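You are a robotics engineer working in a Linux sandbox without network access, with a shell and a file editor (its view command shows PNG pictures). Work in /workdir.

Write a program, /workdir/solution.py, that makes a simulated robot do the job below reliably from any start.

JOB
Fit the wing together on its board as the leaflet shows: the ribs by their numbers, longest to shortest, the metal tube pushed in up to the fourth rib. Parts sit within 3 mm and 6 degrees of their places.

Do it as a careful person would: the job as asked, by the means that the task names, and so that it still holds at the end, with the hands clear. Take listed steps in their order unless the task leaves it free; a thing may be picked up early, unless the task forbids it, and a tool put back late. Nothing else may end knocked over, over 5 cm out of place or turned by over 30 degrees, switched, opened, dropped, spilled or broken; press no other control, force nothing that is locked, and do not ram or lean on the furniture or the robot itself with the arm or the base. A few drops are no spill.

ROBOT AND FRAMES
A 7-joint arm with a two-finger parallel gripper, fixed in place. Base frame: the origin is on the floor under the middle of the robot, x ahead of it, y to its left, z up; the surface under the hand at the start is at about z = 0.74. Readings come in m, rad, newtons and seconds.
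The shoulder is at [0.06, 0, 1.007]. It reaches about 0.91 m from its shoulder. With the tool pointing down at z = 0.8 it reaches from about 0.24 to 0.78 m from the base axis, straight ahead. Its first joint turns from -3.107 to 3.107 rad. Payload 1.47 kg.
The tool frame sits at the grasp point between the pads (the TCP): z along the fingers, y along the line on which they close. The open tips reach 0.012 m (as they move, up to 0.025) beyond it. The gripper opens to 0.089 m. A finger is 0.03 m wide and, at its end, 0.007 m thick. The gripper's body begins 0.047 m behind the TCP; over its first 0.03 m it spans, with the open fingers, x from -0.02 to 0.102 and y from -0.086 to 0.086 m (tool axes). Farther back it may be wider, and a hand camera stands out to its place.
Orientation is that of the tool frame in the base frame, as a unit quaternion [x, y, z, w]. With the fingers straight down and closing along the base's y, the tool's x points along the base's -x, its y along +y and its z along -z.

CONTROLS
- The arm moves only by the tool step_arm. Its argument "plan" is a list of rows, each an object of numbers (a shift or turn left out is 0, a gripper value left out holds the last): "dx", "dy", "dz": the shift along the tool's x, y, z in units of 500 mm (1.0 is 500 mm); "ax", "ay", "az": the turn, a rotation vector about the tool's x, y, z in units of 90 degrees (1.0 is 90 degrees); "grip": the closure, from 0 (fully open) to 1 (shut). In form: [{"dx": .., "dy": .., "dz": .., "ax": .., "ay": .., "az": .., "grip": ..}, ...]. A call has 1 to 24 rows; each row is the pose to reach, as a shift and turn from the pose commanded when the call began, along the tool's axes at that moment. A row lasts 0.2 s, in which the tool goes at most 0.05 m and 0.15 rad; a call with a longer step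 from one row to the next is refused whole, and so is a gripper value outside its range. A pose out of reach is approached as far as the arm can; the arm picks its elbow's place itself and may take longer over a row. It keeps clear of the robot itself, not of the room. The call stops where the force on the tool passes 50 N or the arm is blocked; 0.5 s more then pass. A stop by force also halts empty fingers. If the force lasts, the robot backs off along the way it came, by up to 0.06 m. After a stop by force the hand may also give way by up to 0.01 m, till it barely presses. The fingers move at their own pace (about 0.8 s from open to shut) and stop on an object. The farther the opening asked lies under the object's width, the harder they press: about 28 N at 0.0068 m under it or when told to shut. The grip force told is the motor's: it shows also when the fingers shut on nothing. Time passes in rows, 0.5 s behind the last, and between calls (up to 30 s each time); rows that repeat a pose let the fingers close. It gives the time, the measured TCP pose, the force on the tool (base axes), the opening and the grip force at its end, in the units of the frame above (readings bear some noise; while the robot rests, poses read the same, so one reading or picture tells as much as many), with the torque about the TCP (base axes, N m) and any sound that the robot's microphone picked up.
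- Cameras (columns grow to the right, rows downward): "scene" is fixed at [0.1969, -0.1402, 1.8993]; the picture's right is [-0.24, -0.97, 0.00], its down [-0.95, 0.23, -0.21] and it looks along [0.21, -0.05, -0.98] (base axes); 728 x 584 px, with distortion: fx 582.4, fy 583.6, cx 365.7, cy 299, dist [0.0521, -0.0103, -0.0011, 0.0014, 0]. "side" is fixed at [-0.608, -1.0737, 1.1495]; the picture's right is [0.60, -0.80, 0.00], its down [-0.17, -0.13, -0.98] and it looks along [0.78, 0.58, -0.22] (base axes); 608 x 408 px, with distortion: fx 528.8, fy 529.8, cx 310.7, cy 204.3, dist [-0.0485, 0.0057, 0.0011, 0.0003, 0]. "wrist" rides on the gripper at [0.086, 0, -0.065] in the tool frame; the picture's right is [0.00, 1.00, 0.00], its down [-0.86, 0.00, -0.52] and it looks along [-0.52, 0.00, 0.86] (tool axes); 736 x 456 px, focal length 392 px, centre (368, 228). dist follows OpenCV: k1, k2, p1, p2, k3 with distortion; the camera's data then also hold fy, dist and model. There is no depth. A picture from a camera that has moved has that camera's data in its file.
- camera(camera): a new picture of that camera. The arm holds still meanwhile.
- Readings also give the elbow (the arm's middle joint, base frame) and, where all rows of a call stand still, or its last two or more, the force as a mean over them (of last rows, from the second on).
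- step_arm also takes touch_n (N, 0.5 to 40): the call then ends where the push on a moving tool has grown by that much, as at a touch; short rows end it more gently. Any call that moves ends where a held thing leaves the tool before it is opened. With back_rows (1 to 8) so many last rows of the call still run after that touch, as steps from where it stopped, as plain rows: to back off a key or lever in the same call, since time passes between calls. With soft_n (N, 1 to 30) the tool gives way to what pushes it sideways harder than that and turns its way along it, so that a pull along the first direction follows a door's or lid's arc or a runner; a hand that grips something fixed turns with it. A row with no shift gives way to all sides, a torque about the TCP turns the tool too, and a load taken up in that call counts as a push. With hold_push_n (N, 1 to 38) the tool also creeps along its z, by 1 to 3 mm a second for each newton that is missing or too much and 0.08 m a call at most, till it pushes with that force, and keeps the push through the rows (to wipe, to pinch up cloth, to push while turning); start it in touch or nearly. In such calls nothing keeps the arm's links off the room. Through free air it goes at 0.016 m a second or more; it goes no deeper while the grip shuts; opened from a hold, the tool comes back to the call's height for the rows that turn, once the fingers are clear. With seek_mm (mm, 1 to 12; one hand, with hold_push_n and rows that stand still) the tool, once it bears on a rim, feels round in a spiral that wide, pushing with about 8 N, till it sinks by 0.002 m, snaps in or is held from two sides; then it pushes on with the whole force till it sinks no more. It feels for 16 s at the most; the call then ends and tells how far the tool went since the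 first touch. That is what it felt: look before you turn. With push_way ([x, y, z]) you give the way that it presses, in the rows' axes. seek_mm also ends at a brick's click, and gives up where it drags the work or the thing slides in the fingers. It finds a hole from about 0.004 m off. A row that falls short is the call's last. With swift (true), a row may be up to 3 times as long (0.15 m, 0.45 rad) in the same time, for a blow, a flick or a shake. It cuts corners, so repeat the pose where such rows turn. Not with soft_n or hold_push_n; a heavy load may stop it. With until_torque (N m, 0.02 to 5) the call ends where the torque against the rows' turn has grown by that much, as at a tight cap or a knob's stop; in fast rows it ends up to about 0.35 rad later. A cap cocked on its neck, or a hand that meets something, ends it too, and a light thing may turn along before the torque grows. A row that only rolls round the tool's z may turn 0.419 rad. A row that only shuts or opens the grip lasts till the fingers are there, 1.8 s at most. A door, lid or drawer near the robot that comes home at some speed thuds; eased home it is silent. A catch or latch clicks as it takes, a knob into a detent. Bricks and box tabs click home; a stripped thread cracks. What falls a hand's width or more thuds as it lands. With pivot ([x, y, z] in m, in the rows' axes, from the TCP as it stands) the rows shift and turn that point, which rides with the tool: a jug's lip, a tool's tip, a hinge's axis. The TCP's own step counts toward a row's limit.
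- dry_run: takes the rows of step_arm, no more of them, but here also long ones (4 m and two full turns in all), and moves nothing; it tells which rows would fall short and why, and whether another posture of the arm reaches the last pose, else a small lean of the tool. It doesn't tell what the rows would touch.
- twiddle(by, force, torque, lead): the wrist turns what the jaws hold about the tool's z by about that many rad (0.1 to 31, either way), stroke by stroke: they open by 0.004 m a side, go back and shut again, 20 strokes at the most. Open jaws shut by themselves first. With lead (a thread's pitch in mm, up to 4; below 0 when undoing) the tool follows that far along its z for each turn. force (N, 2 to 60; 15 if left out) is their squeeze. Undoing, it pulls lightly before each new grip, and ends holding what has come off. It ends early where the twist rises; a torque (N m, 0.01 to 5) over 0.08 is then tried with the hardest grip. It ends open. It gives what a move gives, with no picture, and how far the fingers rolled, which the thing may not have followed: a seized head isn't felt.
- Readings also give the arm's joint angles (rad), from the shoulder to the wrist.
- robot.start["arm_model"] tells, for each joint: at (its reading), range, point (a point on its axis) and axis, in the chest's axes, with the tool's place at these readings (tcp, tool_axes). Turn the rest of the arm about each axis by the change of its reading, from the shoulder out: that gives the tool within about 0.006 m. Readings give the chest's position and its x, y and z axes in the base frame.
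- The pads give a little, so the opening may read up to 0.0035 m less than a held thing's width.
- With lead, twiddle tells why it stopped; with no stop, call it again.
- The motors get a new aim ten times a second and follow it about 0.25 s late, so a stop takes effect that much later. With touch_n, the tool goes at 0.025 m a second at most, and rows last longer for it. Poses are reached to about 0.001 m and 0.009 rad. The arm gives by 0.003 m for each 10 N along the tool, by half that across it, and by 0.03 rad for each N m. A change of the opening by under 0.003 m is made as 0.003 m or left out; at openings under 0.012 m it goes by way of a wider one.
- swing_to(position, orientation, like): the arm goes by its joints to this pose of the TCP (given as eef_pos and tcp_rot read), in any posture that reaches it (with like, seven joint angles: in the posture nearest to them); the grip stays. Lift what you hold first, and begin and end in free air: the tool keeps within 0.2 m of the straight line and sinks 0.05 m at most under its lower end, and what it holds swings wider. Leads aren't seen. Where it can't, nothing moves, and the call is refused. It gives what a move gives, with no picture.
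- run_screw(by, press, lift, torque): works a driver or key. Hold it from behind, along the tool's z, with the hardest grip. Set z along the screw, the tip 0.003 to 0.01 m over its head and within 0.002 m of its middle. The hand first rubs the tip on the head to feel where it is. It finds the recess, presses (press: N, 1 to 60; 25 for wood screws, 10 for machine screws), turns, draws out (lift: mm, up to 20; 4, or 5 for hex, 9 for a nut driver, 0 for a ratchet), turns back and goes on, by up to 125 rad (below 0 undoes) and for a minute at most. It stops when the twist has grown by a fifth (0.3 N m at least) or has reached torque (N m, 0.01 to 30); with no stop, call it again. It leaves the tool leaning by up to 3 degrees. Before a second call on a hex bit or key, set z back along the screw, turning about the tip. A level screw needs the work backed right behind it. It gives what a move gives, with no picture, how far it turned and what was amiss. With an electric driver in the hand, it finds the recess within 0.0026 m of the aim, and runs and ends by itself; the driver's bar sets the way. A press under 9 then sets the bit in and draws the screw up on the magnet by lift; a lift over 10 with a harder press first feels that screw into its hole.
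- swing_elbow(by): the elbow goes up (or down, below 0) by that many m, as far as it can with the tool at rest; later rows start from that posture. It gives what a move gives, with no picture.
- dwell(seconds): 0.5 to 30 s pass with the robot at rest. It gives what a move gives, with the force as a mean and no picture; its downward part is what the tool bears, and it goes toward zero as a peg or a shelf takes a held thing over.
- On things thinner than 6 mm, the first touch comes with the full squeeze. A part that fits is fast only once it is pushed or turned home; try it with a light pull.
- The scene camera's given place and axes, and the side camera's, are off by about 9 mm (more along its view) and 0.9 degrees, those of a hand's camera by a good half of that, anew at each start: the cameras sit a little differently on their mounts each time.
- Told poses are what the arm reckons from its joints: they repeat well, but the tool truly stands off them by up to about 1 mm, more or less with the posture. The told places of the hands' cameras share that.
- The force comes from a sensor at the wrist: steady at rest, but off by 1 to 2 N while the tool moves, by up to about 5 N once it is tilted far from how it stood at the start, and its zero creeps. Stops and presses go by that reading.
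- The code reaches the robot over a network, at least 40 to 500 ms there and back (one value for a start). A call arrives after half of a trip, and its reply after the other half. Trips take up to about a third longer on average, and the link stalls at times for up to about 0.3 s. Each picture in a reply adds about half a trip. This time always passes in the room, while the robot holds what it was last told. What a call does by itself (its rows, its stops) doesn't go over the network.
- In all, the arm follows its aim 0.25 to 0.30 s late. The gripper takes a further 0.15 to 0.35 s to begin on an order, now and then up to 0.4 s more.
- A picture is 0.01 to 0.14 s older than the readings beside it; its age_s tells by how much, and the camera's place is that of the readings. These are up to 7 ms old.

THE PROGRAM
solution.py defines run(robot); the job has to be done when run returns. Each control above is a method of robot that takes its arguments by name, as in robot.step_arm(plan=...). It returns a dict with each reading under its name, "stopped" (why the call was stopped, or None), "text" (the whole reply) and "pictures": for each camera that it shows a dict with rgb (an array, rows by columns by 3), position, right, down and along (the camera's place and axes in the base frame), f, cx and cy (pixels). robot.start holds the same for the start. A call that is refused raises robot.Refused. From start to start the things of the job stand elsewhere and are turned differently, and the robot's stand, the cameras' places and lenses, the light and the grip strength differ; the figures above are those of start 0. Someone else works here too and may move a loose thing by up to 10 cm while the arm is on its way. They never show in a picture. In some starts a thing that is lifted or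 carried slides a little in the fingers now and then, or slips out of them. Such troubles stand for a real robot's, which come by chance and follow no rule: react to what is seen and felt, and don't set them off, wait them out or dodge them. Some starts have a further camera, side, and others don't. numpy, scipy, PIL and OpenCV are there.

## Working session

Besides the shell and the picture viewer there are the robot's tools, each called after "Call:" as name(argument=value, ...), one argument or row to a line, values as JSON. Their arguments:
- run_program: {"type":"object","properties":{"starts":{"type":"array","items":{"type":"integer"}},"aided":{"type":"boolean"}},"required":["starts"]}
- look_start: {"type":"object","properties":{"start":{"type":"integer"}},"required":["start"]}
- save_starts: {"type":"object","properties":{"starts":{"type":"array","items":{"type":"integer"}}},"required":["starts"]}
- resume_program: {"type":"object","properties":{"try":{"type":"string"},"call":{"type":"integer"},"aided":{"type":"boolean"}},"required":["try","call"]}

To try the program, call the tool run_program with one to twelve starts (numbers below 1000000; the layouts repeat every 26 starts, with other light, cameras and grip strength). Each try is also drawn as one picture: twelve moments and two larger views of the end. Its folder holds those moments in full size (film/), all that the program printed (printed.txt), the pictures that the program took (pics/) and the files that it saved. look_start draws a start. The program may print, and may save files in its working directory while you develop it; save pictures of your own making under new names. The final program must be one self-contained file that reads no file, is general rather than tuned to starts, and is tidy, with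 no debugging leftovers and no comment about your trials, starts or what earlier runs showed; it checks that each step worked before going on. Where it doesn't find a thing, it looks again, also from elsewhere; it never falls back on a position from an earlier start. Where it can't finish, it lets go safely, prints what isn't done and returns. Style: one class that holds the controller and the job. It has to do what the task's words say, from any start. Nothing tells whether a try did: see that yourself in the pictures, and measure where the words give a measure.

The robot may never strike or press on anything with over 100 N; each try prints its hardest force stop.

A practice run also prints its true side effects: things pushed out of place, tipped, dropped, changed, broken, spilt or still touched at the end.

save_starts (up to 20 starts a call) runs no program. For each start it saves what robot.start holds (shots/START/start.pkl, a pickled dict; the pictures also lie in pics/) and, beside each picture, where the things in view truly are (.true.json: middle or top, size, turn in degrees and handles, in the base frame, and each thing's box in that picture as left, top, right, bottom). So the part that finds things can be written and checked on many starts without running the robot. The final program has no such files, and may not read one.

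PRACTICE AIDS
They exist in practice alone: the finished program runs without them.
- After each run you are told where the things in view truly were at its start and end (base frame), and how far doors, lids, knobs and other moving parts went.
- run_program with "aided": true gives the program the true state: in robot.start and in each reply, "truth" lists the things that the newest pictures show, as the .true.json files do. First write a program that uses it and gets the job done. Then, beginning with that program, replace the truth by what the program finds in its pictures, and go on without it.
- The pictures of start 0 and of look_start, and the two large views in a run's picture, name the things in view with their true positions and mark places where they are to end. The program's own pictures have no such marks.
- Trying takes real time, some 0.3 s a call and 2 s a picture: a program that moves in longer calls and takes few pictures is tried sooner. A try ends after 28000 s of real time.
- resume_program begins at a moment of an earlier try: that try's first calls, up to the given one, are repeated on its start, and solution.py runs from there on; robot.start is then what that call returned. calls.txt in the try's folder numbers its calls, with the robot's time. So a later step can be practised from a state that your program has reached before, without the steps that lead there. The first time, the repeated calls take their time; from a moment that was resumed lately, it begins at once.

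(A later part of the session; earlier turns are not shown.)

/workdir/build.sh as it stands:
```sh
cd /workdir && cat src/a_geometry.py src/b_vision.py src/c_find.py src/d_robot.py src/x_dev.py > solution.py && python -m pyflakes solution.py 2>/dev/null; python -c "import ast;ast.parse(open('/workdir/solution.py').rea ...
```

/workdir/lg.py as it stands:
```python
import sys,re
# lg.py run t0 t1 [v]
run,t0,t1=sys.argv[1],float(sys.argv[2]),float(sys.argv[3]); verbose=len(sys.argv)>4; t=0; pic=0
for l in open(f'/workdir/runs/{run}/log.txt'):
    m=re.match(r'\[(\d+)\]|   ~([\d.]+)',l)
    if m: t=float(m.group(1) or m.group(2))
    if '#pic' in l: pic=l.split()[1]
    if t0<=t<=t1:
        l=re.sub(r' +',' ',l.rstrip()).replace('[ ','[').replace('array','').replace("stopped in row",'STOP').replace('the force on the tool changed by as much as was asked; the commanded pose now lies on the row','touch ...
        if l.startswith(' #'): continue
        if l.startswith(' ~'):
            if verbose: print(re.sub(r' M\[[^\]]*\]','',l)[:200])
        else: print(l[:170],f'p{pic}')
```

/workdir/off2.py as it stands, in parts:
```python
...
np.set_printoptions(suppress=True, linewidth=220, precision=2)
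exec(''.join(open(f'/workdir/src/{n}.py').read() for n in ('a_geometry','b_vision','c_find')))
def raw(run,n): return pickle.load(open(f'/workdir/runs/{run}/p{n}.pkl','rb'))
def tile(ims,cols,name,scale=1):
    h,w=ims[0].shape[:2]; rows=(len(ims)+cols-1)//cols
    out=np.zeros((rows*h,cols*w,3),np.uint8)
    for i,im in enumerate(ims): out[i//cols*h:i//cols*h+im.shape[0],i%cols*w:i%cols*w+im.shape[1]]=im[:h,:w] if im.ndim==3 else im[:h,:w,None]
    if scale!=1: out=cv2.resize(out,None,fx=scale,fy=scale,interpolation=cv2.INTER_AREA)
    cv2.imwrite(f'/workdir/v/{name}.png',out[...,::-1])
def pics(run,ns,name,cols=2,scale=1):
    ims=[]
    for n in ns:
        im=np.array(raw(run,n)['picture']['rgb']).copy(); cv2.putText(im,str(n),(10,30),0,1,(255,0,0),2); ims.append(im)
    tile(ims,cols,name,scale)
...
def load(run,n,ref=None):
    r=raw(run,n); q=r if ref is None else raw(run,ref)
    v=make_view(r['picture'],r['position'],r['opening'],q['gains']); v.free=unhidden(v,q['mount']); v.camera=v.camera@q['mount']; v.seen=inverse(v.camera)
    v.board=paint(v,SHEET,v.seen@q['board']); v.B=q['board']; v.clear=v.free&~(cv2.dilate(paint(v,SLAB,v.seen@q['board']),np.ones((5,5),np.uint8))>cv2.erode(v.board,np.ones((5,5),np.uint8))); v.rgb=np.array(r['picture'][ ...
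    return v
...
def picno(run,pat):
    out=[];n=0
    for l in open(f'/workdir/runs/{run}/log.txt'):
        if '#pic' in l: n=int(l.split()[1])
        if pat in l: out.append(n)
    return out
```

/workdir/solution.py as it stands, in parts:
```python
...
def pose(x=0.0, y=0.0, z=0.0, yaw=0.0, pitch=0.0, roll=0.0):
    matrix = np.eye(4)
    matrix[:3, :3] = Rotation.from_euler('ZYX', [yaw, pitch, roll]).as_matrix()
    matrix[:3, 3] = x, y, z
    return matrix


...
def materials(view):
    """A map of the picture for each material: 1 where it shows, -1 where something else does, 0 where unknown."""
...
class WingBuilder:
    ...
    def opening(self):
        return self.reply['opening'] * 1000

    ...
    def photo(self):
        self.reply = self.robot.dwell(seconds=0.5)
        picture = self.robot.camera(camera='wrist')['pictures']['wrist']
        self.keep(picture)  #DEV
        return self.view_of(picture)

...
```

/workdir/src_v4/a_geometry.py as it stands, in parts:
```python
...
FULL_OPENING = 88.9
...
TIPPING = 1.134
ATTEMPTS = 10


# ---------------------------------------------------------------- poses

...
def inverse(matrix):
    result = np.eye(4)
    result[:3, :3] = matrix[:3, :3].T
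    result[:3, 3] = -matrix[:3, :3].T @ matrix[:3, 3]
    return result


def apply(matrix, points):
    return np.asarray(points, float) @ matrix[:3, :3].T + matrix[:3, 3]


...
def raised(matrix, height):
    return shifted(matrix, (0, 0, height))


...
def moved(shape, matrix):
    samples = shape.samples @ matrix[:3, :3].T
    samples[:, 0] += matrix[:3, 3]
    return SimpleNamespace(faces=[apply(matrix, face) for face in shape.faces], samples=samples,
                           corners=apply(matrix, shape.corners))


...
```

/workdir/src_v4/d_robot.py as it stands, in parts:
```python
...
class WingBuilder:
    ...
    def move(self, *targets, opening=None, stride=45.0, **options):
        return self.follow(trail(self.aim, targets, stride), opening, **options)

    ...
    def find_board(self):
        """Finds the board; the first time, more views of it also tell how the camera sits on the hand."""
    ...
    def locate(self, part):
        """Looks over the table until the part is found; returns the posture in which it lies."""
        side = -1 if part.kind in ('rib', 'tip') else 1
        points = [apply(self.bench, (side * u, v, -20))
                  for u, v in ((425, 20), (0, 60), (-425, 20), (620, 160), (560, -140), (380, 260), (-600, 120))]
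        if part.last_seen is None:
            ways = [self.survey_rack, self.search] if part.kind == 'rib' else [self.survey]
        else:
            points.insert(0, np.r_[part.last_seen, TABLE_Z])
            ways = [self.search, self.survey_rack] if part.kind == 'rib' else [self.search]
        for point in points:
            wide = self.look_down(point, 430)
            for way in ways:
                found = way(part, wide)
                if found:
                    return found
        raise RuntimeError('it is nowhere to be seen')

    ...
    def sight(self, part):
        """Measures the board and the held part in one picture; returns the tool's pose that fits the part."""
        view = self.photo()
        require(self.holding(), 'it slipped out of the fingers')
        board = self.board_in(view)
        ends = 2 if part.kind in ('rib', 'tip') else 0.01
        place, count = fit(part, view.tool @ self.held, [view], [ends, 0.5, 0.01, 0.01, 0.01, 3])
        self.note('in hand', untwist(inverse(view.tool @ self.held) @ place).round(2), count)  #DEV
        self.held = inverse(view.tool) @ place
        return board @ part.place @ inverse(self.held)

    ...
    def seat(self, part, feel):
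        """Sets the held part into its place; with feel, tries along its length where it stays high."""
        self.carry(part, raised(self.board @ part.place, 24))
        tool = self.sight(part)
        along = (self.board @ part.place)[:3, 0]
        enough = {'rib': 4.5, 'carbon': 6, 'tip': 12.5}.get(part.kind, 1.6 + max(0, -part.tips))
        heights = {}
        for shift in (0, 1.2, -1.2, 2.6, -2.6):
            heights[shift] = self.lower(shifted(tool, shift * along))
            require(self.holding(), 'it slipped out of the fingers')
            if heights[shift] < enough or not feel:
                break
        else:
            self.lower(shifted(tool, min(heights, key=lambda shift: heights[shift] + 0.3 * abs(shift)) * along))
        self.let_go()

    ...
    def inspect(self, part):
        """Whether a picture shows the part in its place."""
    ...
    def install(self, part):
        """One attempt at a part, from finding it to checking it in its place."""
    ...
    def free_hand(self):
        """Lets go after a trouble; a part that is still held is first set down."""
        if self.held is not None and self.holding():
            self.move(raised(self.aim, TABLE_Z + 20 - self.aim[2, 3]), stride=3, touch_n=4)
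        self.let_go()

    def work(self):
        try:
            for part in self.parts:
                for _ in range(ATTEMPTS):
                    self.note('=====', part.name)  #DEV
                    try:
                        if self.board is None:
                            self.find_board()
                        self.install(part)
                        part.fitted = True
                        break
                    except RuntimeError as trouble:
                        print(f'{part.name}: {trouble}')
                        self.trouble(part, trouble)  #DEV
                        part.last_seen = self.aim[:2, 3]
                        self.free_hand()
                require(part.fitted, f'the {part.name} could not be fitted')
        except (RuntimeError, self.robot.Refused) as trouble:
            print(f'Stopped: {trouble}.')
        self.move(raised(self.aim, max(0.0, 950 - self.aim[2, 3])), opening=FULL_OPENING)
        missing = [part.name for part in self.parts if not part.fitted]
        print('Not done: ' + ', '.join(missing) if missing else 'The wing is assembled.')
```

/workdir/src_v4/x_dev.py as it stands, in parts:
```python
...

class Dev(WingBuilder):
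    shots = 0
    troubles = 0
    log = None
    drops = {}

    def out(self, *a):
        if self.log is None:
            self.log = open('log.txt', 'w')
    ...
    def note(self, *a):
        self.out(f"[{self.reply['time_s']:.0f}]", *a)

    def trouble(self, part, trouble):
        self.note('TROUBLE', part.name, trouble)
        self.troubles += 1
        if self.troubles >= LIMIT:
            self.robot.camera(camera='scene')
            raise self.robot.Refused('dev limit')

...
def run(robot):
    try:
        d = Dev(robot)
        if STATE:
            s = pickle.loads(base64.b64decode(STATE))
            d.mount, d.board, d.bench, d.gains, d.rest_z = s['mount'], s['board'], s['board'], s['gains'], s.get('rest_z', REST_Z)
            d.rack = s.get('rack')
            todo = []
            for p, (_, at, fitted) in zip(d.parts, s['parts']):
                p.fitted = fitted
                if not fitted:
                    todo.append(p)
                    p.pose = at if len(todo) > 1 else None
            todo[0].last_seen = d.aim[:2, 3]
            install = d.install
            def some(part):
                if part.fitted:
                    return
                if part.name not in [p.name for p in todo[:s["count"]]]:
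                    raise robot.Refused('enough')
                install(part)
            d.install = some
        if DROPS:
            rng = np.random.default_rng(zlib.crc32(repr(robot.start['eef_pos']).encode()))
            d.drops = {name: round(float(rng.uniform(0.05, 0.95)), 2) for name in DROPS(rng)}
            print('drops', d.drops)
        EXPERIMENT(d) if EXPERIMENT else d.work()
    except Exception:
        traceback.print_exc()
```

View /workdir/v/a.png

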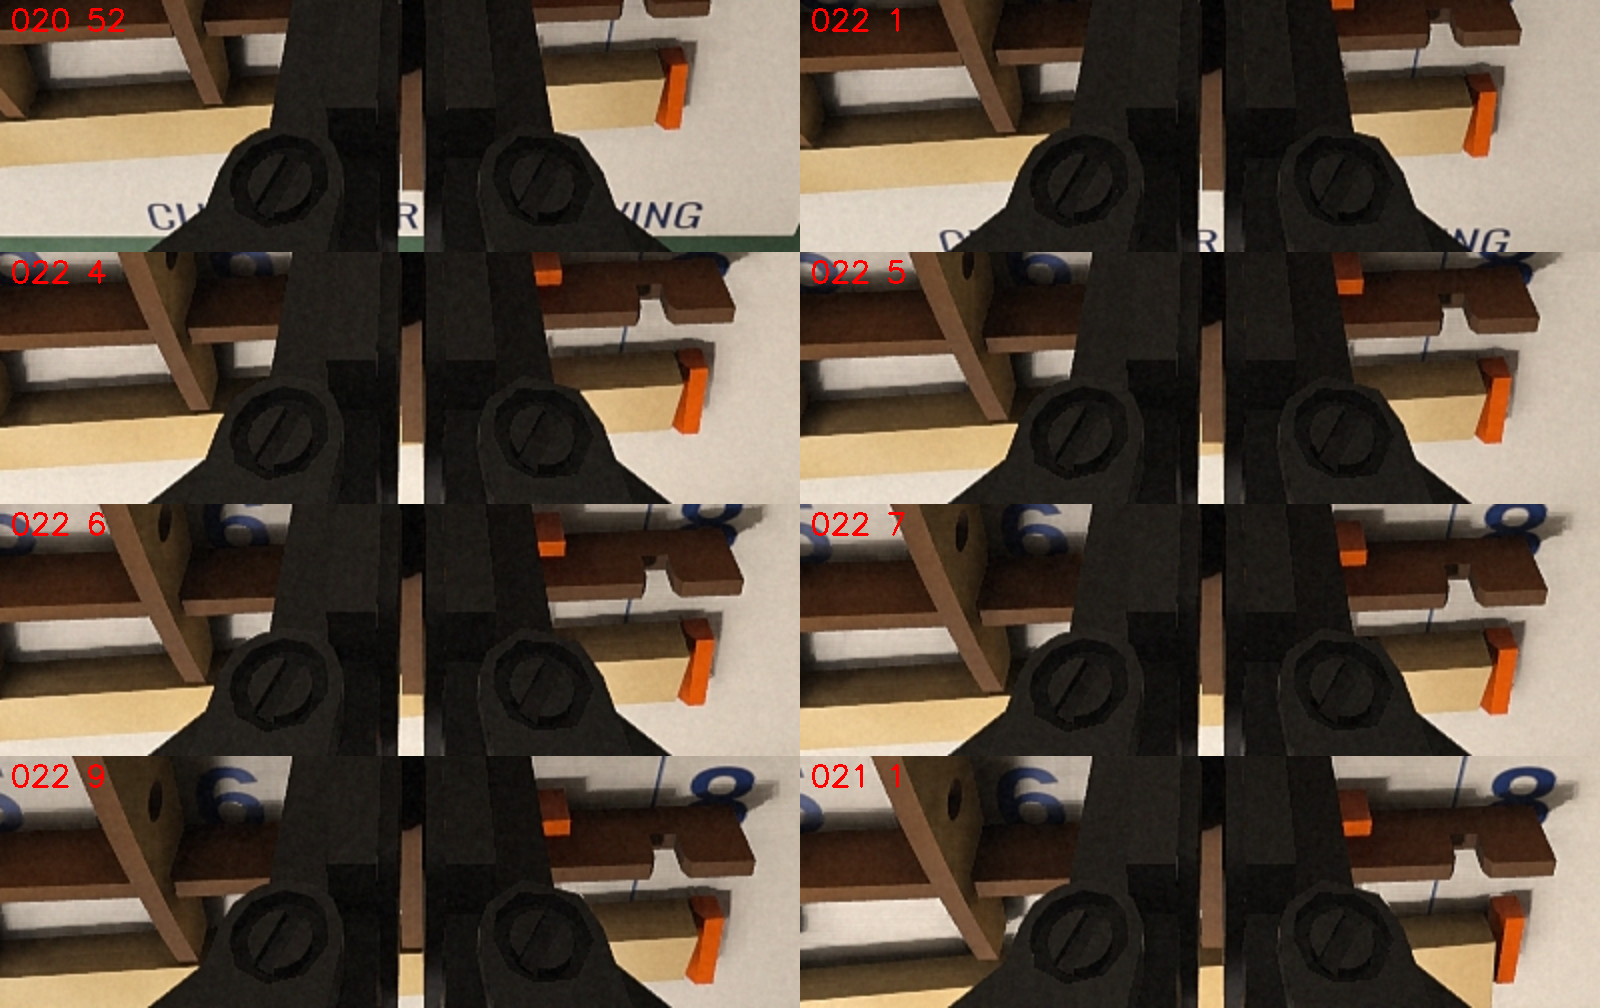

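```bash
cd /workdir && python lg.py 020_start62 160 184 v | cut -c1-150; python lg.py 020_start62 470 530 | cut -c1-200;  python -c "
from off2 import *
n=picno('020_start62','TROUBLE rib 5')[0]
pics('020_start62',[21,22,23,n+1,n+2,n+3],'a',3,0.8)"
```

```text
 ~161.8 at [370.2 -632.9 865. ] h-13 e[-0.3 -0.4 0.2 -2.9 -0.4 1.5] F[-0.4, 0.0, -0.1] o19.3 g0.1
 ~163.4 at [370.2 -632.9 865. ] h-13 e[0.5 0.8 -0.4 1.5 3.1 1.9] F[0.0, -0.2, 0.0] o19.3 g0.0 swing
 ~164.3 at [370.2 -632.9 824.1] h-13 e[1.7 1.8 -4.7 -4.1 5.8 -0.6] F[-0.1, -0.6, 2.0] o19.3 g0.1
[165] hover [0. -0.3 0. -0. -0. 0.2] 123 p21
 ~166.5 at [385.3 -636.2 795.2] h-13 e[1. 1.4 -4.4 -4.5 3.8 1.5] F[-0.2, -0.6, 1.9] o19.3 g0.1
 ~168.8 at [385.3 -636.2 767.2] h-13 e[0.5 0.3 -0.6 1.5 3.1 2. ] F[0.1, -0.1, 1.0] o19.3 g0.0 {5}
 ~170.0 at [385.3 -636.2 767.2] h-13 e[0.3 0.3 -0.5 1.5 3.1 2. ] F[-0.3, -0.4, 0.3] o9.2 g27.6
 ~171.5 at [385.3 -636.2 797.2] h-13 e[-0. 0.2 0.3 1.2 1.1 2. ] F[-0.2, 0.1, -0.5] o9.2 g27.9
 ~175.8 at [503.5 -252.4 812. ] h88 e[-0.2 -0.1 0.5 3.5 -0.4 -0.8] F[-0.4, -0.1, 0.1] o7.2 g28.0
[177] board [0.3 0.08 -0.14 0.02 0.04 0.01] 246 p22
[177] in hand [-0. -1.29 0. 0. -0. -1.54] 12 p22
 ~178.0 at [505. -252.7 804.9] h88 e[-0.4 0.1 0. 3.5 -0.5 -2.1] F[-0.3, 0.1, 0.3] o7.2 g27.8
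 ~180.3 at [505. -252.7 784.9] h88 e[1.7 -0.8 -12.2 3.2 -0.5 0.7] F[-0.5, 0.1, 0.1] o7.2 g27.2 {5} STOP 8: touch's line, as far along as the tool got
[180] lowered [1.2 -0.8 -9.3 3.2 -0.5 0.7] p22
 ~182.1 at [505. -253.9 804.9] h88 e[-0.3 0. -0.6 3.2 -0.5 0.7] F[-0.1, -0.1, 0.2] o7.2 g27.7
[184] lowered [1.2 -0.5 -9.9 3.2 -0.5 0.7] p22
[470] board [0.25 -0.26 0.17 -0.04 0.02 0.64] 370 p49
[470] inspected rib 4 [-0. -0.3 0.3 -0. 0.3 -0.1] 118 0.4 p49
[470] ===== rib 5 p49
[470] grip 0.0 [0. 0. 31.6] ypr[0. 0. 180.] [410.3 261.9 775.6] ypr[2.9 -0. -180. ] 4.0 p49
[477] hover [0.2 -0.1 0.2 0. 0. 0.4] 61 p50
[484] TROUBLE rib 5 it slipped out of the fingers p50
[486] ===== rib 5 p50
[492] guesses [(1.98, ([411., 257.]))] p51
[506] identified rib 5 90 [410. 253.1 751. ] ypr[3. 0. -0.3] 0.99 p53
[506] grip 3.43 [-65.4 5.9 23.9] ypr[0. 0. 180.] [344.4 255.6 774.9] ypr[3. 0. 180.] 11.5 p53
[513] hover [0. 0.1 0.1 -0. -0. 0.2] 178 p54
[525] board [-0.23 0.23 0.19 -0.06 -0.06 0.31] 167 p55
[525] in hand [1.79 1. -0. -0. 0. -0.39] 9 p55
```

View /workdir/v/a.png

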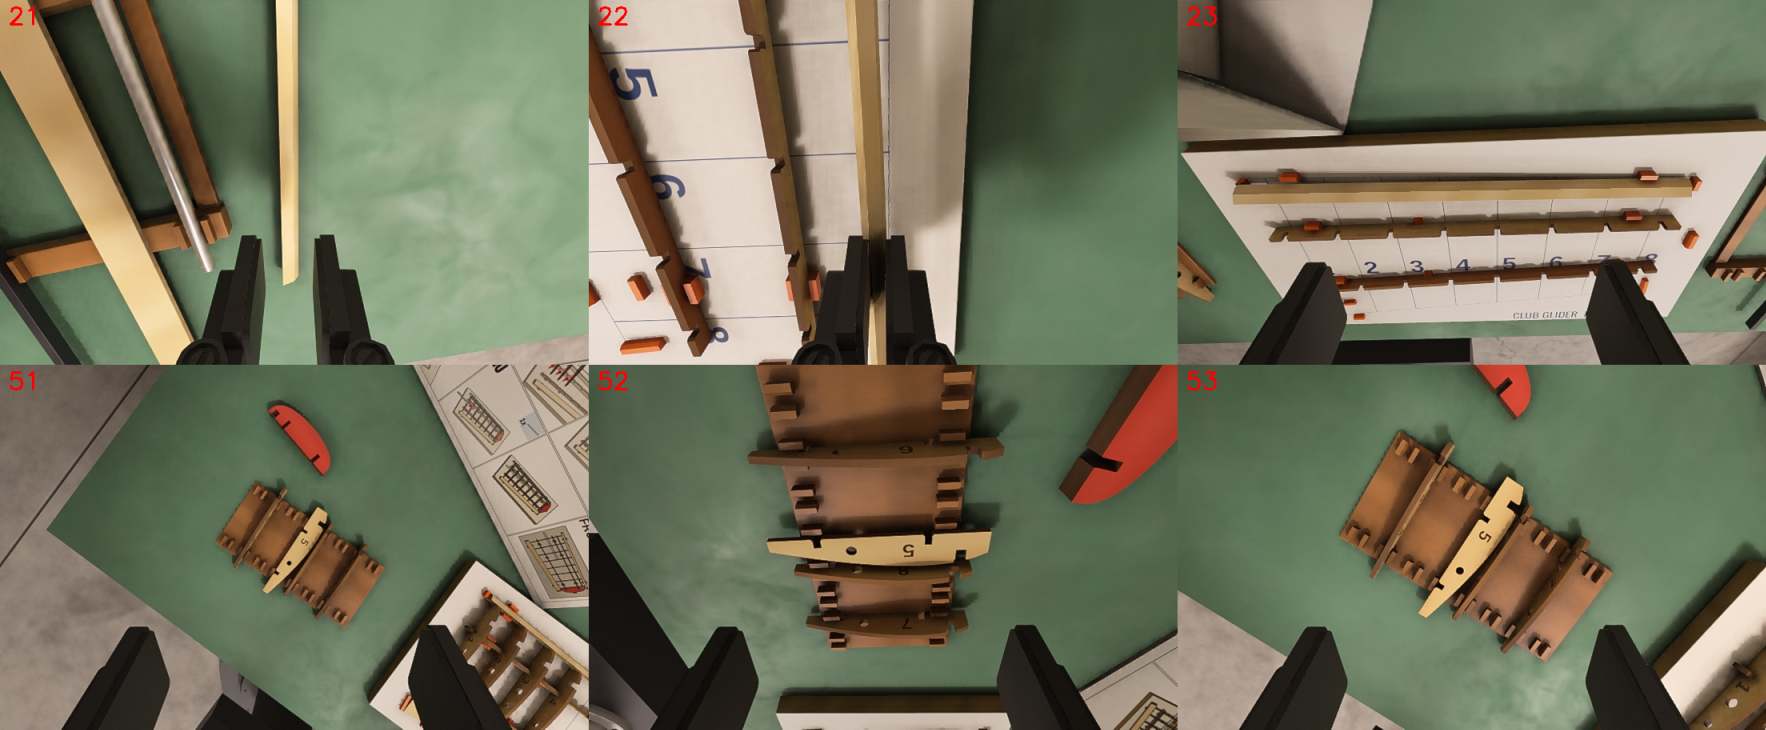

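```bash
cd /workdir && python - <<'E'
import json,glob,numpy as np
for d in sorted(glob.glob('shots/*'),key=lambda s:int(s.split('/')[1]))[:26]:
    T={}
    for f in glob.glob(d+'/pics/*.true.json'):
        t=json.load(open(f)); t=t if isinstance(t,list) else t['things']
        for x in t: T[x['name']]=x
    if 'building board' not in T: print(d,'no board'); continue
    b=T['building board']; a=np.radians(b['yaw']); R=np.array([[np.cos(a),np.sin(a)],[-np.sin(a),np.cos(a)]])
    f=lambda p:(R@(np.array(p[:2])-b['centre'][:2])*1000).round().astype(int).tolist()
    print(d,'tip',f(T['wing tip block']['centre']),'rib',f(T['plywood rib']['centre']),'tube',f(T['joiner tube']['centre']),'shoulder',f([0.06,0]),[ (n,f(T[n]['centre'])) for n in ('main spar','rear spar','leading edge','trailing edge','carbon spar') if T[n]['centre'][2]<0.75])
E
python -c "
from off2 import *
pics('020_start62',[54,55],'a',2,0.8)"
```

```text
shots/0 tip [-367, -116] rib [-337, 28] tube [427, 10] shoulder [-150, -365] [('rear spar', [565, 57])]
shots/1 no board
shots/2 no board
shots/3 tip [-288, -110] rib [-355, 72] tube [431, 78] shoulder [42, -482] [('rear spar', [570, 0])]
shots/4 no board
shots/5 no board
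shots/6 no board
shots/7 tip [-501, -77] rib [-338, 69] tube [486, 32] shoulder [42, -433] [('main spar', [282, 149])]
shots/8 no board
shots/9 no board
shots/10 tip [-489, 116] rib [-386, -14] tube [432, 10] shoulder [-150, -365] [('leading edge', [510, 65])]
shots/11 tip [-377, -82] rib [-343, 56] tube [423, -7] shoulder [-50, -365] []
shots/12 tip [-297, -78] rib [-372, 89] tube [431, 56] shoulder [-100, -365] [('leading edge', [536, 4])]
shots/13 tip [-380, -21] rib [-334, 126] tube [465, 74] shoulder [-57, -483] []
shots/14 no board
shots/15 no board
shots/16 no board
shots/17 tip [-370, -16] rib [-351, 168] tube [466, 103] shoulder [0, -365] []
shots/18 no board
shots/19 tip [-310, -147] rib [-377, 6] tube [440, 25] shoulder [-50, -365] [('rear spar', [556, -12])]
shots/20 no board
shots/21 no board
shots/22 tip [-329, -81] rib [-351, 80] tube [462, 67] shoulder [-58, -433] [('main spar', [235, 145])]
shots/23 no board
shots/24 tip [-369, -140] rib [-374, 22] tube [477, 24] shoulder [0, -365] []
shots/25 tip [-344, -99] rib [-346, 75] tube [449, 87] shoulder [-57, -483] []
```

View /workdir/v/a.png

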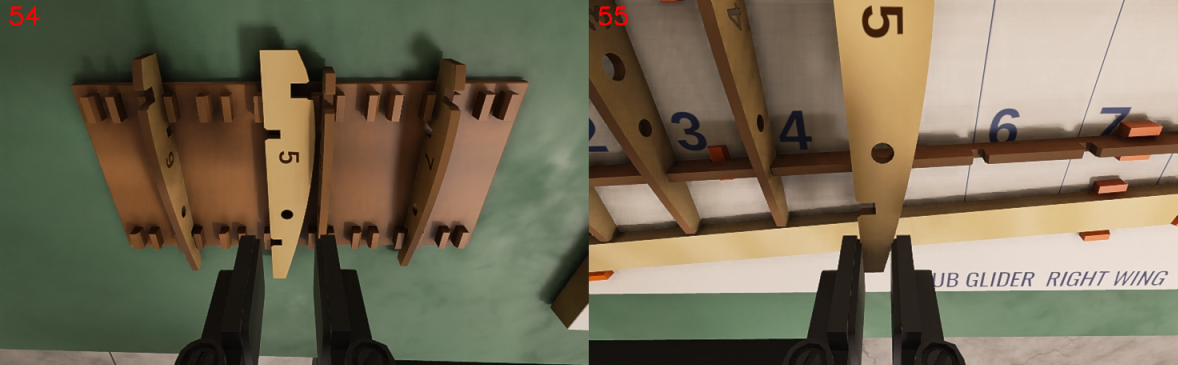

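```bash
cd /workdir && cat > sub.py <<'E'
def sub(f,a,b):
    f='/workdir/src/'+f+'.py'; s=open(f).read(); assert s.count(a)==1,(f,a,s.count(a)); open(f,'w').write(s.replace(a,b))
E
python - <<'E'
from sub import sub
sub('d_robot',"enough = {'rib': 4.5, 'carbon': 6, 'tip': 12.5}.get(part.kind, 1.6 + max(0, -part.tips))","enough = {'spar': 1.6, 'edge': 2.8, 'rib': 4.5, 'carbon': 6, 'tip': 12.5}[part.kind]")
sub('d_robot',"""        self.held = inverse(view.tool) @ place
        return board""","""        if count > 25:
            self.held = inverse(view.tool) @ place
        return board""")
sub('d_robot',"""        points = [apply(self.bench, (side * u, v, -20))
                  for u, v in ((425, 20), (0, 60), (-425, 20), (620, 160), (560, -140), (380, 260), (-600, 120))]
""","""        points = [apply(self.bench, (side * u, v, -20)) for u, v in LOOKOUTS]
""")
sub('a_geometry',"ATTEMPTS = 10\n","""ATTEMPTS = 10
LOOKOUTS = ((425, 20), (320, -110), (0, 60), (620, 160), (560, -140), (380, 260), (-425, 20), (-320, -110), (0, -120),
            (-600, 120))
""")
s=open('/workdir/src/d_robot.py').read()
i=s.index('    def work(self):')
s=s[:i]+'''    def complete(self, part):
        """Tries until the part is in its place."""
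        for _ in range(ATTEMPTS):
            self.note('=====', part.name)  #DEV
            try:
                if self.board is None:
                    self.find_board()
                self.install(part)
                part.fitted = True
                return
            except (RuntimeError, self.robot.Refused) as trouble:
                print(f'{part.name}: {trouble}')
                self.trouble(part, trouble)  #DEV
                part.last_seen = self.aim[:2, 3]
                self.free_hand()
        raise RuntimeError(f'the {part.name} could not be fitted')

    def review(self):
        """Looks again at the parts that later ones can jolt out of place, and fits those anew that have moved."""
        for part in self.parts:
            if part.fitted and part.kind in ('edge', 'carbon', 'tip') and not self.inspect(part):
                print(f'{part.name}: it has left its place')
                part.fitted, part.last_seen = False, (self.board @ part.place)[:2, 3]
                if part.kind == 'edge':
                    part.spots = {44 * bay: abs(bay) / 4 for bay in range(-2, 3)}
                self.complete(part)

    def work(self):
        try:
            for part in self.parts:
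                self.complete(part)
                if part.name in ('rib 8', 'tube'):
                    self.review()
        except (RuntimeError, self.robot.Refused) as trouble:
            print(f'Stopped: {trouble}.')
        self.move(raised(self.aim, max(0.0, 950 - self.aim[2, 3])), opening=FULL_OPENING)
        missing = [part.name for part in self.parts if not part.fitted]
        print('Not done: ' + ', '.join(missing) if missing else 'The wing is assembled.')
'''
open('/workdir/src/d_robot.py','w').write(s)
sub('x_dev',"raise self.robot.Refused('dev limit')","raise Enough('dev limit')")
sub('x_dev',"raise robot.Refused('enough')","raise Enough('enough')")
sub('x_dev',"class Dev(WingBuilder):","class Enough(Exception):\n    pass\n\n\nclass Dev(WingBuilder):")
sub('x_dev',"    except Exception:","    except Enough as e:\n        print(e)\n    except Exception:")
E
python lg.py 018_start16 100 135 v | cut -c1-200; grep -E " (11[0-9]|12[0-9])\.[0-9]" runs/018_start16/calls.txt | tr '\n' ';'; cat runs/018_start16/printed.txt | head
```

```text
 ~100.6 at [681.6 -19.5 1070.4] h-2 e[0. -0. 0.2 1.5 -4.4 -4. ] F[-0.1, -0.4, 0.2] o88.9 g0.1 swing
 ~101.5 at [681.6 -19.5 1070.4] h-2 e[0.1 0.1 0.2 1.5 -4.4 -4. ] F[-0.1, -0.2, 0.2] o88.9 g0.0
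[103] guesses [(1.83, ([602., 49.]))] p14
 ~106.0 at [638.4 17.8 885.8] h-40 e[0.3 -0.5 -0.6 -2.9 -1.2 -3.2] F[0.2, 0.0, 0.1] o88.9 g0.1
 ~107.0 at [638.4 17.8 885.8] h-40 e[-0. 0.6 -0.3 -2.2 0.7 -3.2] F[-0.2, 0.3, -0.2] o88.9 g0.1 swing
 ~107.9 at [638.4 17.8 885.8] h-40 e[-0.3 0.4 -0.2 -3. -1.2 -5.1] F[-0.3, 0.5, -0.5] o88.9 g0.0
[109] measured rear spar 0 [604.5 51.3 753.7] ypr[50.4 -0.1 -0.7] 0.82 True p15
[109] grip 0.0 [0. 0. 28.1] ypr[0. 0. 180.] [604.4 51.3 781.7] ypr[50.4 0. 180. ] p15
 ~112.9 at [602.3 48.8 865. ] h50 e[-0.2 -0.1 -0.3 1.8 0.9 -0.3] F[0.4, -0.4, -0.1] o14.0 g0.0
 ~114.1 at [602.3 48.8 865. ] h50 e[0.1 -0.3 -0.5 1.8 0.9 1.5] F[0.0, 0.0, -0.2] o14.0 g0.1 swing
 ~114.9 at [602.3 48.8 837.7] h50 e[-0.2 0.1 0.7 3.6 1.7 4.2] F[-0.5, 0.3, -0.4] o14.0 g0.1
[116] hover [0. 0.1 0. 0. -0. 0.8] 192 0.82 p16
 ~117.2 at [604.3 51.4 809.7] h50 e[0.2 -0.2 -0.6 1.8 0.9 2.3] F[-0.1, 0.0, -0.6] o14.0 g0.1
 ~119.3 at [604.3 51.4 781.7] h50 e[-0. 0. 0.2 1.8 0.9 2.3] F[-0.2, -0.1, -0.1] o14.0 g0.0 {5}
 ~120.8 at [604.3 51.4 781.7] h50 e[-0.1 -0.1 0.4 1.8 0.9 2.3] F[-0.4, -0.2, -0.1] o3.9 g24.0
 ~122.3 at [604.3 51.4 811.7] h50 e[0.4 -0.1 0.2 3.6 1.7 5. ] F[-0.1, -0.1, -1.3] o3.9 g23.9
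 ~125.8 at [383.6 249.4 812.1] h-42 e[-0.3 0.1 -0.2 -0.4 3.6 -3.9] F[-0.3, 0.1, -0.8] o3.9 g23.4
[127] board [-0.8 -0.03 -0.18 0.07 0.19 -1.26] 194 p17
[127] in hand [0. 0.11 0. -0. -0. 0. ] 57 p17
 ~128.3 at [382.9 249.9 805. ] h-42 e[-0.1 0. 0.1 -1.2 1.9 1.2] F[-0.2, -0.1, -0.8] o3.9 g23.3
 ~129.8 at [382.9 249.9 785. ] h-42 e[-0.2 -0.5 -16.9 -2. 0.1 1.2] F[-0.1, -0.1, 0.3] o3.9 g23.4 {5} STOP 4: touch's line, as far along as the tool got
[130] lowered [-0.2 -0.5 -13.9 -2. 0.1 1.2] p17
 ~130.9 at [383.8 249.1 805. ] h-42 e[0.1 0.1 -0. -1.2 1.9 3.8] F[0.1, 0.4, -0.3] o3.9 g24.4
 ~132.4 at [383.8 249.1 785. ] h-42 e[0.3 0.2 -16.7 -2. 0.1 3.8] F[0.0, 0.4, 0.3] o3.9 g24.0 {5} STOP 4: touch's line, as far along as the tool got
[132] lowered [0.3 0.2 -13.7 -2. 0.1 3.8] p17
 ~133.5 at [382. 250.7 805. ] h-42 e[0.1 0.3 -0. -0.5 3.8 1.2] F[0.1, 0.0, -0.5] o3.9 g23.5
[135] lowered [0.6 -0.1 -13.6 -2. 0.1 1.2] p17
80 112.9 s step_arm;81 114.1 s swing_to;82 114.9 s step_arm;83 116.1 s dwell;84 116.2 s camera;85 117.2 s step_arm;86 119.3 s step_arm;87 120.8 s step_arm;88 122.3 s step_arm;89 125.8 s step_arm;90 126.9 s dwell;91 127.0 s camera;92 128.3 s step_arm;93 129.8 s step_arm;drops {'rib 6': 0.9, 'rib 7': 0.47}
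rear spar: it does not sit in its place
rear spar: it does not sit in its place
rear spar: the board is not where it was
rear spar: it does not sit in its place
leading edge: it is nowhere to be seen
trailing edge: it is nowhere to be seen
trailing edge: it is nowhere to be seen
Stopped: dev limit.
Not done: trailing edge, rib 1, rib 2, rib 3, rib 4, rib 5, rib 6, rib 7, rib 8, carbon spar, tip block, tube
```

```bash
cd /workdir && python -c "
from off2 import *
a=np.array(raw('018_start16',15)['picture']['rgb']); b=np.array(raw('018_start16',16)['picture']['rgb'])
tile([cv2.resize(a[100:328,100:468],None,fx=2,fy=2),cv2.resize(a[100:328,368:736],None,fx=2,fy=2),b,np.array(raw('018_start16',17)['picture']['rgb'])],2,'a')"
```

```text
(no output)
```

View /workdir/v/a.png

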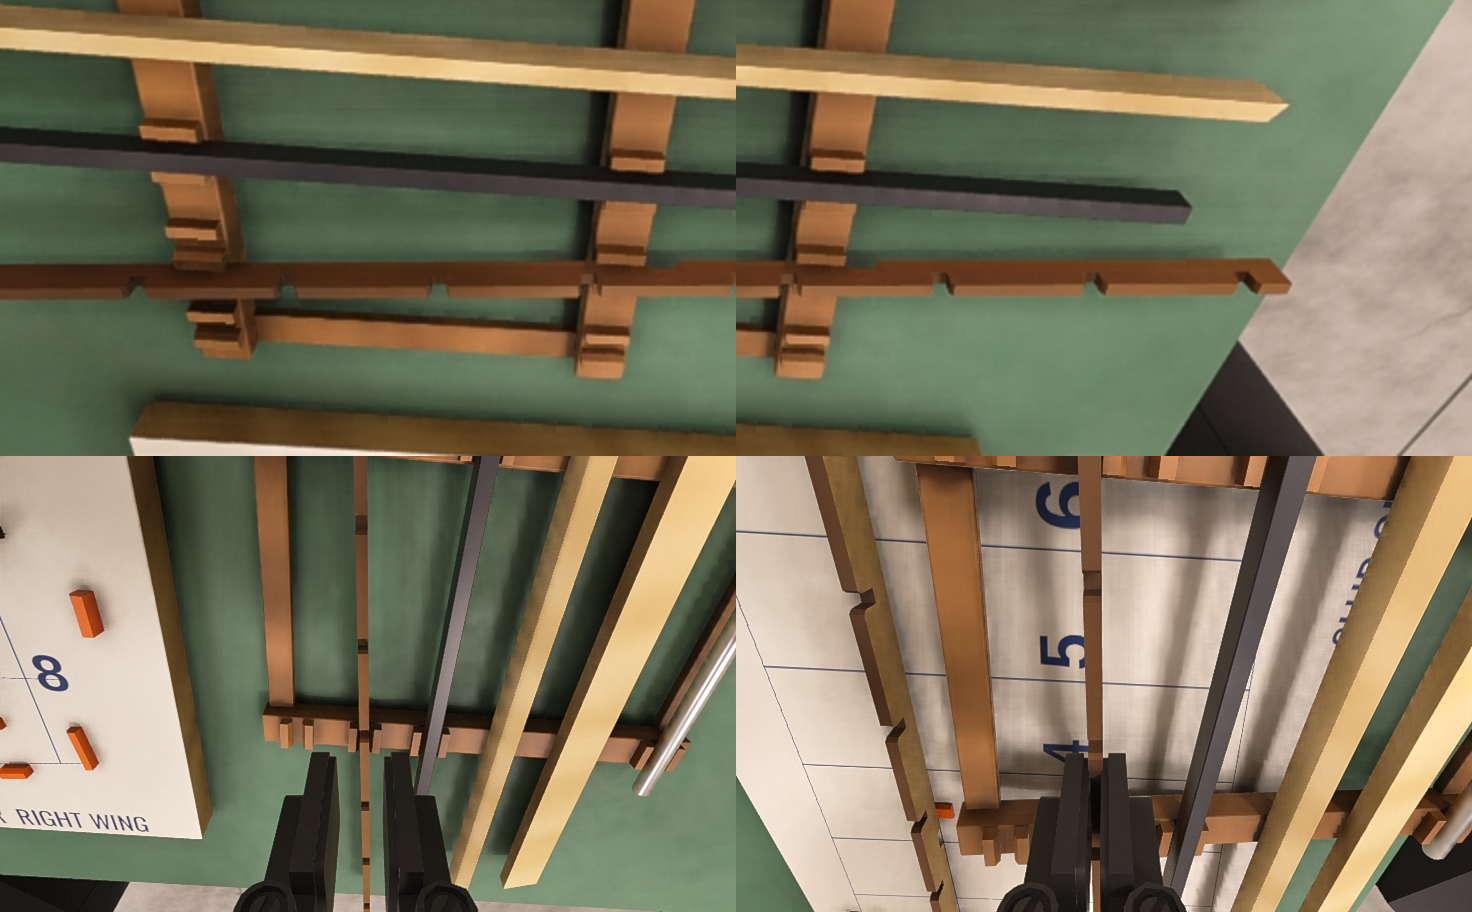

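```bash
cd /workdir && sh build.sh && cat >> solution.py <<'E'

def EXPERIMENT(d):
    d.gains = np.ones(3, np.float32)
    def weigh(tag):
        d.reply = d.robot.dwell(seconds=1.0)
        print(tag, d.reply['ft_force'], d.reply['moment'], round(d.opening(), 1))
    start = d.aim.copy()
    weigh('gripped')
    for h in (1, 2, 3):
        d.move(raised(start, h), stride=1); weigh(f'up {h}')
    d.move(start, stride=1); weigh('down')
    for sign in (1, -1):
        for a in (0.02, 0.04, 0.06):
            # pivot 25 mm along the spar
            P = start @ pose(-sign * 25, 0, 28)
            d.move(P @ pose(pitch=sign * a) @ inverse(P) @ start, stride=1); weigh(f'pitch {sign * a}')
        d.photo()
        d.move(raised(d.aim, 4), stride=1); weigh('up 4')
        d.photo()
        if sign == 1: d.move(start, stride=1); weigh('down')
    d.move(raised(d.aim, 20), stride=1); weigh('up 20')
    d.photo()
E
```

```text
(no output)
```

Call:
resume_program(
  try="018_start16",
  call=87,
)

```text
start 16: the program ran to its end; ended at 172 s after 39 calls; force stops 0; side effects: wing rear is still touched; picture: runs/023_start16/film.png
truly, at the start (base frame, m): main spar middle [0.606, 0.095, 0.759], turned 46.0 degrees; rear spar middle [0.605, 0.052, 0.759], turned 50.0 degrees; leading edge middle [0.673, 0.028, 0.759], turned 46.0 degrees; trailing edge middle [0.702, 0.0, 0.756], turned 46.0 degrees; carbon spar middle [0.65, 0.05, 0.756], turned 46.0 degrees; joiner tube middle [0.731, -0.028, 0.756], turned 46.0 degrees; plywood rib middle [0.276, 0.688, 0.757], turned -81.0 degrees; plywood rib middle [0.287, 0.611, 0.757], turned -81.0 degrees; plywood rib middle [0.268, 0.74, 0.756], turned -81.0 degrees; plywood rib middle [0.295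, 0.56, 0.756], turned -81.0 degrees; plywood rib middle [0.279, 0.662, 0.756], turned -81.0 degrees; plywood rib middle [0.272, 0.714, 0.755], turned -81.0 degrees; plywood rib middle [0.291, 0.585, 0.755], turned -81.0 degrees; plywood rib middle [0.283, 0.637, 0.754], turned -81.0 degrees; wing tip block middle [0.163, 0.453, 0.748], turned 56.0 degrees; strip rest middle [0.667, 0.034, 0.748], turned -44.0 degrees
truly, at the end (base frame, m): main spar middle [0.432, 0.297, 0.767], turned -45.0 degrees; rear spar middle [0.605, 0.052, 0.785], turned 50.0 degrees; leading edge middle [0.674, 0.029, 0.759], turned 46.0 degrees; trailing edge middle [0.703, 0.001, 0.756], turned 46.0 degrees; carbon spar middle [0.651, 0.051, 0.756], turned 46.0 degrees; joiner tube middle [0.732, -0.027, 0.756], turned 46.0 degrees; plywood rib middle [0.276, 0.688, 0.757], turned -81.0 degrees; plywood rib middle [0.287, 0.611, 0.757], turned -81.0 degrees; plywood rib middle [0.268, 0.74, 0.756], turned -81.0 degrees; plywood rib middle [0.295, 0.56, 0.756], turned -81.0 degrees; plywood rib middle [0.279, 0.662, 0.756], turned -81.0 degrees; plywood rib middle [0.272, 0.714, 0.755], turned -81.0 degrees; plywood rib middle [0.291, 0.585, 0.755], turned -81.0 degrees; plywood rib middle [0.283, 0.637, 0.754], turned -81.0 degrees; wing tip block middle [0.163, 0.453, 0.748], turned 56.0 degrees; strip rest middle [0.668, 0.035, 0.748], turned -44.0 degrees
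gripped [-0.4, 0.1, -0.2] [0.0, -0.01, 0.01] 3.9
up 1 [0.0, 0.0, -0.2] [0.01, 0.01, 0.0] 3.9
up 2 [0.1, 0.0, -0.9] [0.01, 0.01, 0.0] 3.9
up 3 [0.0, 0.0, -0.8] [0.01, 0.01, -0.01] 3.9
down [0.0, 0.1, -0.9] [-0.01, 0.02, 0.02] 3.9
pitch 0.02 [0.4, -0.1, -0.3] [0.01, 0.03, 0.01] 3.9
pitch 0.04 [-0.2, 0.2, -0.6] [-0.04, -0.02, -0.02] 3.9
pitch 0.06 [-0.5, 0.0, 0.1] [0.03, -0.04, 0.0] 3.9
up 4 [-0.2, 0.0, -0.4] [0.0, -0.04, 0.01] 3.9
down [-0.4, -0.3, 3.4] [0.18, -0.14, -0.02] 3.9
pitch -0.02 [-0.3, -0.1, 3.0] [0.22, -0.14, 0.01] 3.9
pitch -0.04 [-0.4, -0.1, 3.4] [0.26, -0.18, 0.03] 3.9
pitch -0.06 [0.3, 0.0, 2.4] [0.24, -0.16, 0.0] 3.9
up 4 [0.3, 0.1, -0.3] [-0.03, 0.03, 0.0] 3.9
up 20 [0.2, 0.1, -0.6] [-0.02, 0.04, 0.0] 3.9
```

```bash
cd /workdir && python -c "
from off2 import *
pics('023_start16',[1,2,3,4,5],'a',3,0.8)"
```

```text
(no output)
```

View /workdir/v/a.png

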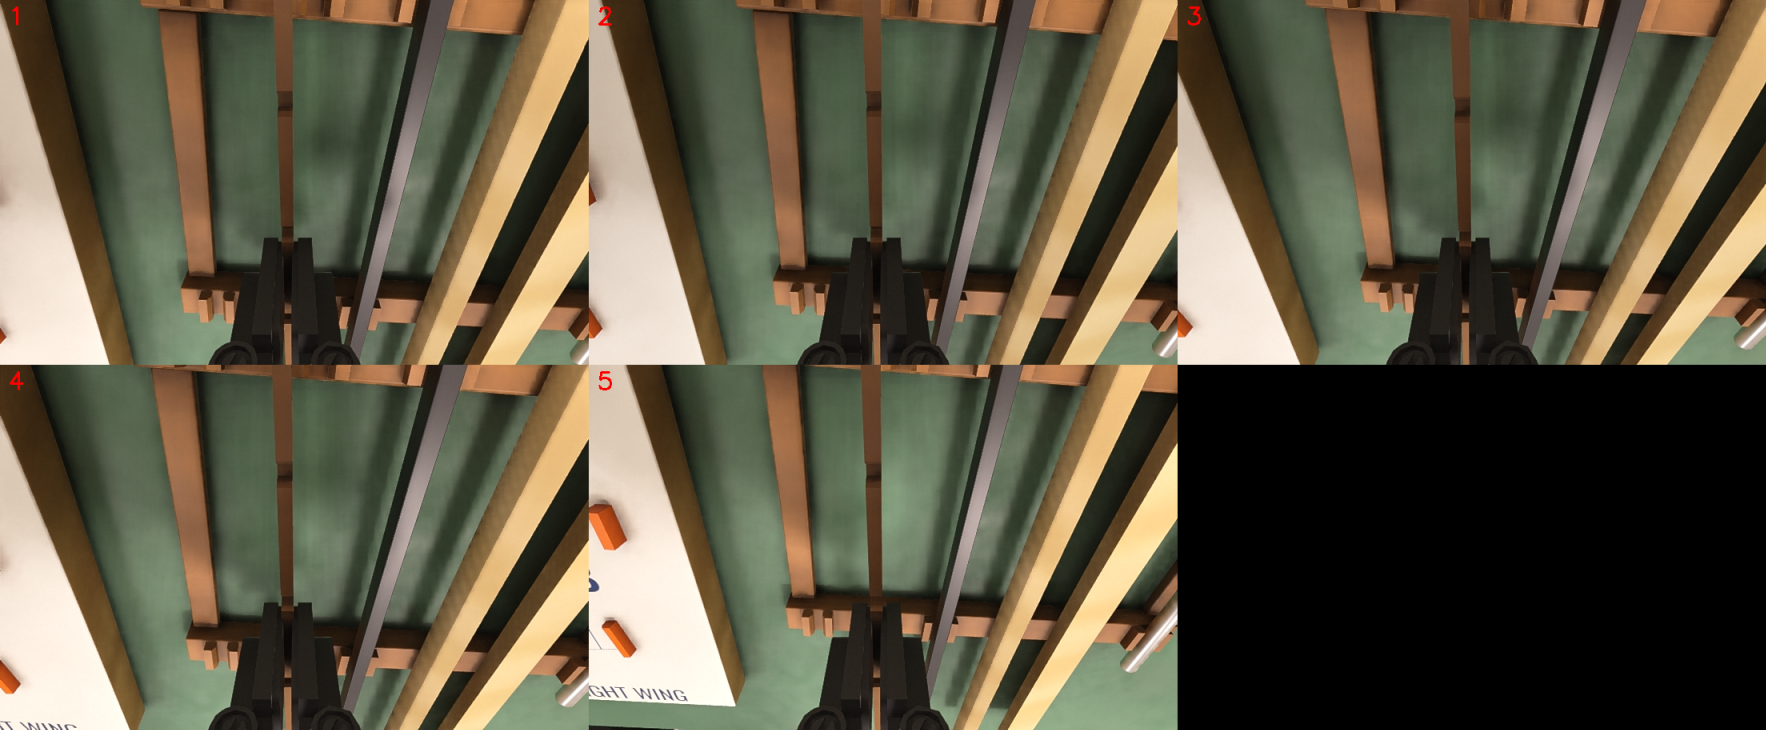

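```bash
cd /workdir && sh build.sh && cat >> solution.py <<'E'

def EXPERIMENT(d):
    d.gains = pickle.load(open('/workdir/runs/018_start16/p16.pkl','rb'))['gains'] if False else None
    start = d.aim.copy()
    before = d.photo()
    def share():
        after = d.photo()
        wood = materials(before)['rib'] > 0
        wood[:, 330:406] = False
        return round(float((materials(after)['rib'][wood] > 0).mean()), 2)
    d.move(raised(start, 30), stride=8); print('lift', share())
    for sign in (-1, 1):
        d.move(start, stride=4, touch_n=4)
        P = start @ pose(-sign * 70, 0, 28)
        d.move(*[P @ pose(pitch=sign * a) @ inverse(P) @ start for a in np.linspace(0.01, 0.08, 8)], stride=1)
        d.move(raised(d.aim, 10), stride=2)
        d.move(raised(start, 30), stride=8); print(sign, share())
E
```

```text
(no output)
```

Call:
resume_program(
  try="018_start16",
  call=87,
)

```text
start 16: the program ran to its end; ended at 143 s after 17 calls; force stops 0; side effects: wing rear is still touched; picture: runs/024_start16/film.png
truly, at the start (base frame, m): main spar middle [0.606, 0.095, 0.759], turned 46.0 degrees; rear spar middle [0.605, 0.052, 0.759], turned 50.0 degrees; leading edge middle [0.673, 0.028, 0.759], turned 46.0 degrees; trailing edge middle [0.702, 0.0, 0.756], turned 46.0 degrees; carbon spar middle [0.65, 0.05, 0.756], turned 46.0 degrees; joiner tube middle [0.731, -0.028, 0.756], turned 46.0 degrees; plywood rib middle [0.276, 0.688, 0.757], turned -81.0 degrees; plywood rib middle [0.287, 0.611, 0.757], turned -81.0 degrees; plywood rib middle [0.268, 0.74, 0.756], turned -81.0 degrees; plywood rib middle [0.295, 0.56, 0.756], turned -81.0 degrees; plywood rib middle [0.279, 0.662, 0.756], turned -81.0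 degrees; plywood rib middle [0.272, 0.714, 0.755], turned -81.0 degrees; plywood rib middle [0.291, 0.585, 0.755], turned -81.0 degrees; plywood rib middle [0.283, 0.637, 0.754], turned -81.0 degrees; wing tip block middle [0.163, 0.453, 0.748], turned 56.0 degrees; strip rest middle [0.667, 0.034, 0.748], turned -44.0 degrees
truly, at the end (base frame, m): main spar middle [0.432, 0.297, 0.767], turned -45.0 degrees; rear spar middle [0.605, 0.052, 0.789], turned 51.0 degrees; leading edge middle [0.673, 0.029, 0.759], turned 46.0 degrees; trailing edge middle [0.703, 0.001, 0.756], turned 47.0 degrees; carbon spar middle [0.65, 0.051, 0.756], turned 46.0 degrees; joiner tube middle [0.732, -0.026, 0.756], turned 47.0 degrees; plywood rib middle [0.276, 0.688, 0.757], turned -81.0 degrees; plywood rib middle [0.287, 0.611, 0.757], turned -81.0 degrees; plywood rib middle [0.268, 0.74, 0.756], turned -81.0 degrees; plywood rib middle [0.295, 0.56, 0.756], turned -81.0 degrees; plywood rib middle [0.279, 0.662, 0.756], turned -81.0 degrees; plywood rib middle [0.272, 0.714, 0.755], turned -81.0 degrees; plywood rib middle [0.291, 0.585, 0.755], turned -81.0 degrees; plywood rib middle [0.283, 0.637, 0.754], turned -81.0 degrees; wing tip block middle [0.163, 0.453, 0.748], turned 56.0 degrees; strip rest middle [0.667, 0.034, 0.748], turned -43.0 degrees
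lift 0.57
-1 0.56
1 0.4
```

```bash
cd /workdir && python lg.py 024_start16 0 1000 v | cut -c1-130; python -c "
from off2 import *
pics('024_start16',[1,2,3,4],'a',2,0.8)"
```

```text
 ~123.8 at [604.3 51.5 811.3] h50 e[0.2 -0.1 -0.6 1.8 0.9 2.7] F[-0.6, -0.1, -0.9] o3.9 g23.8
 ~127.5 at [604.3 51.5 781.3] h50 e[0.1 0.3 -0.5 -0.9 1.8 2.7] F[0.3, 0.1, 0.1] o3.9 g23.2 {4}
 ~129.8 at [605.9 53.4 786.8] h50 e[-0.2 0.4 -1.1 -2.8 5.8 -2.5] F[0.5, 0.3, 0.5] o3.9 g24.0
 ~131.5 at [605.9 53.4 796.8] h50 e[-0.2 0.4 -1.1 -4.8 0.4 -5.1] F[-0.2, -0.1, -1.1] o3.9 g24.3
 ~132.5 at [604.3 51.5 811.3] h50 e[0.2 -0.1 -0.2 -3.6 -1.7 2.7] F[0.0, 0.0, -1.1] o3.9 g23.5
 ~136.2 at [604.3 51.5 781.3] h50 e[0.2 0.4 -1.2 -3.6 -1.7 2.7] F[-0.7, 0.2, 1.0] o3.9 g23.6 {4}
 ~138.5 at [602.7 49.6 786.8] h50 e[-0.2 0.2 -0.3 1.2 -2.1 -5.3] F[-0.4, 0.1, -0.3] o3.9 g23.9
 ~140.2 at [602.7 49.6 796.8] h50 e[-0.3 0.4 -1. -1.4 -1.2 -5.5] F[0.1, -0.1, -0.1] o3.9 g24.2
 ~141.3 at [604.3 51.5 811.3] h50 e[-0.2 0.3 -0.4 0.9 -1.8 -6.3] F[-0.7, 0.2, -0.3] o3.9 g23.7
```

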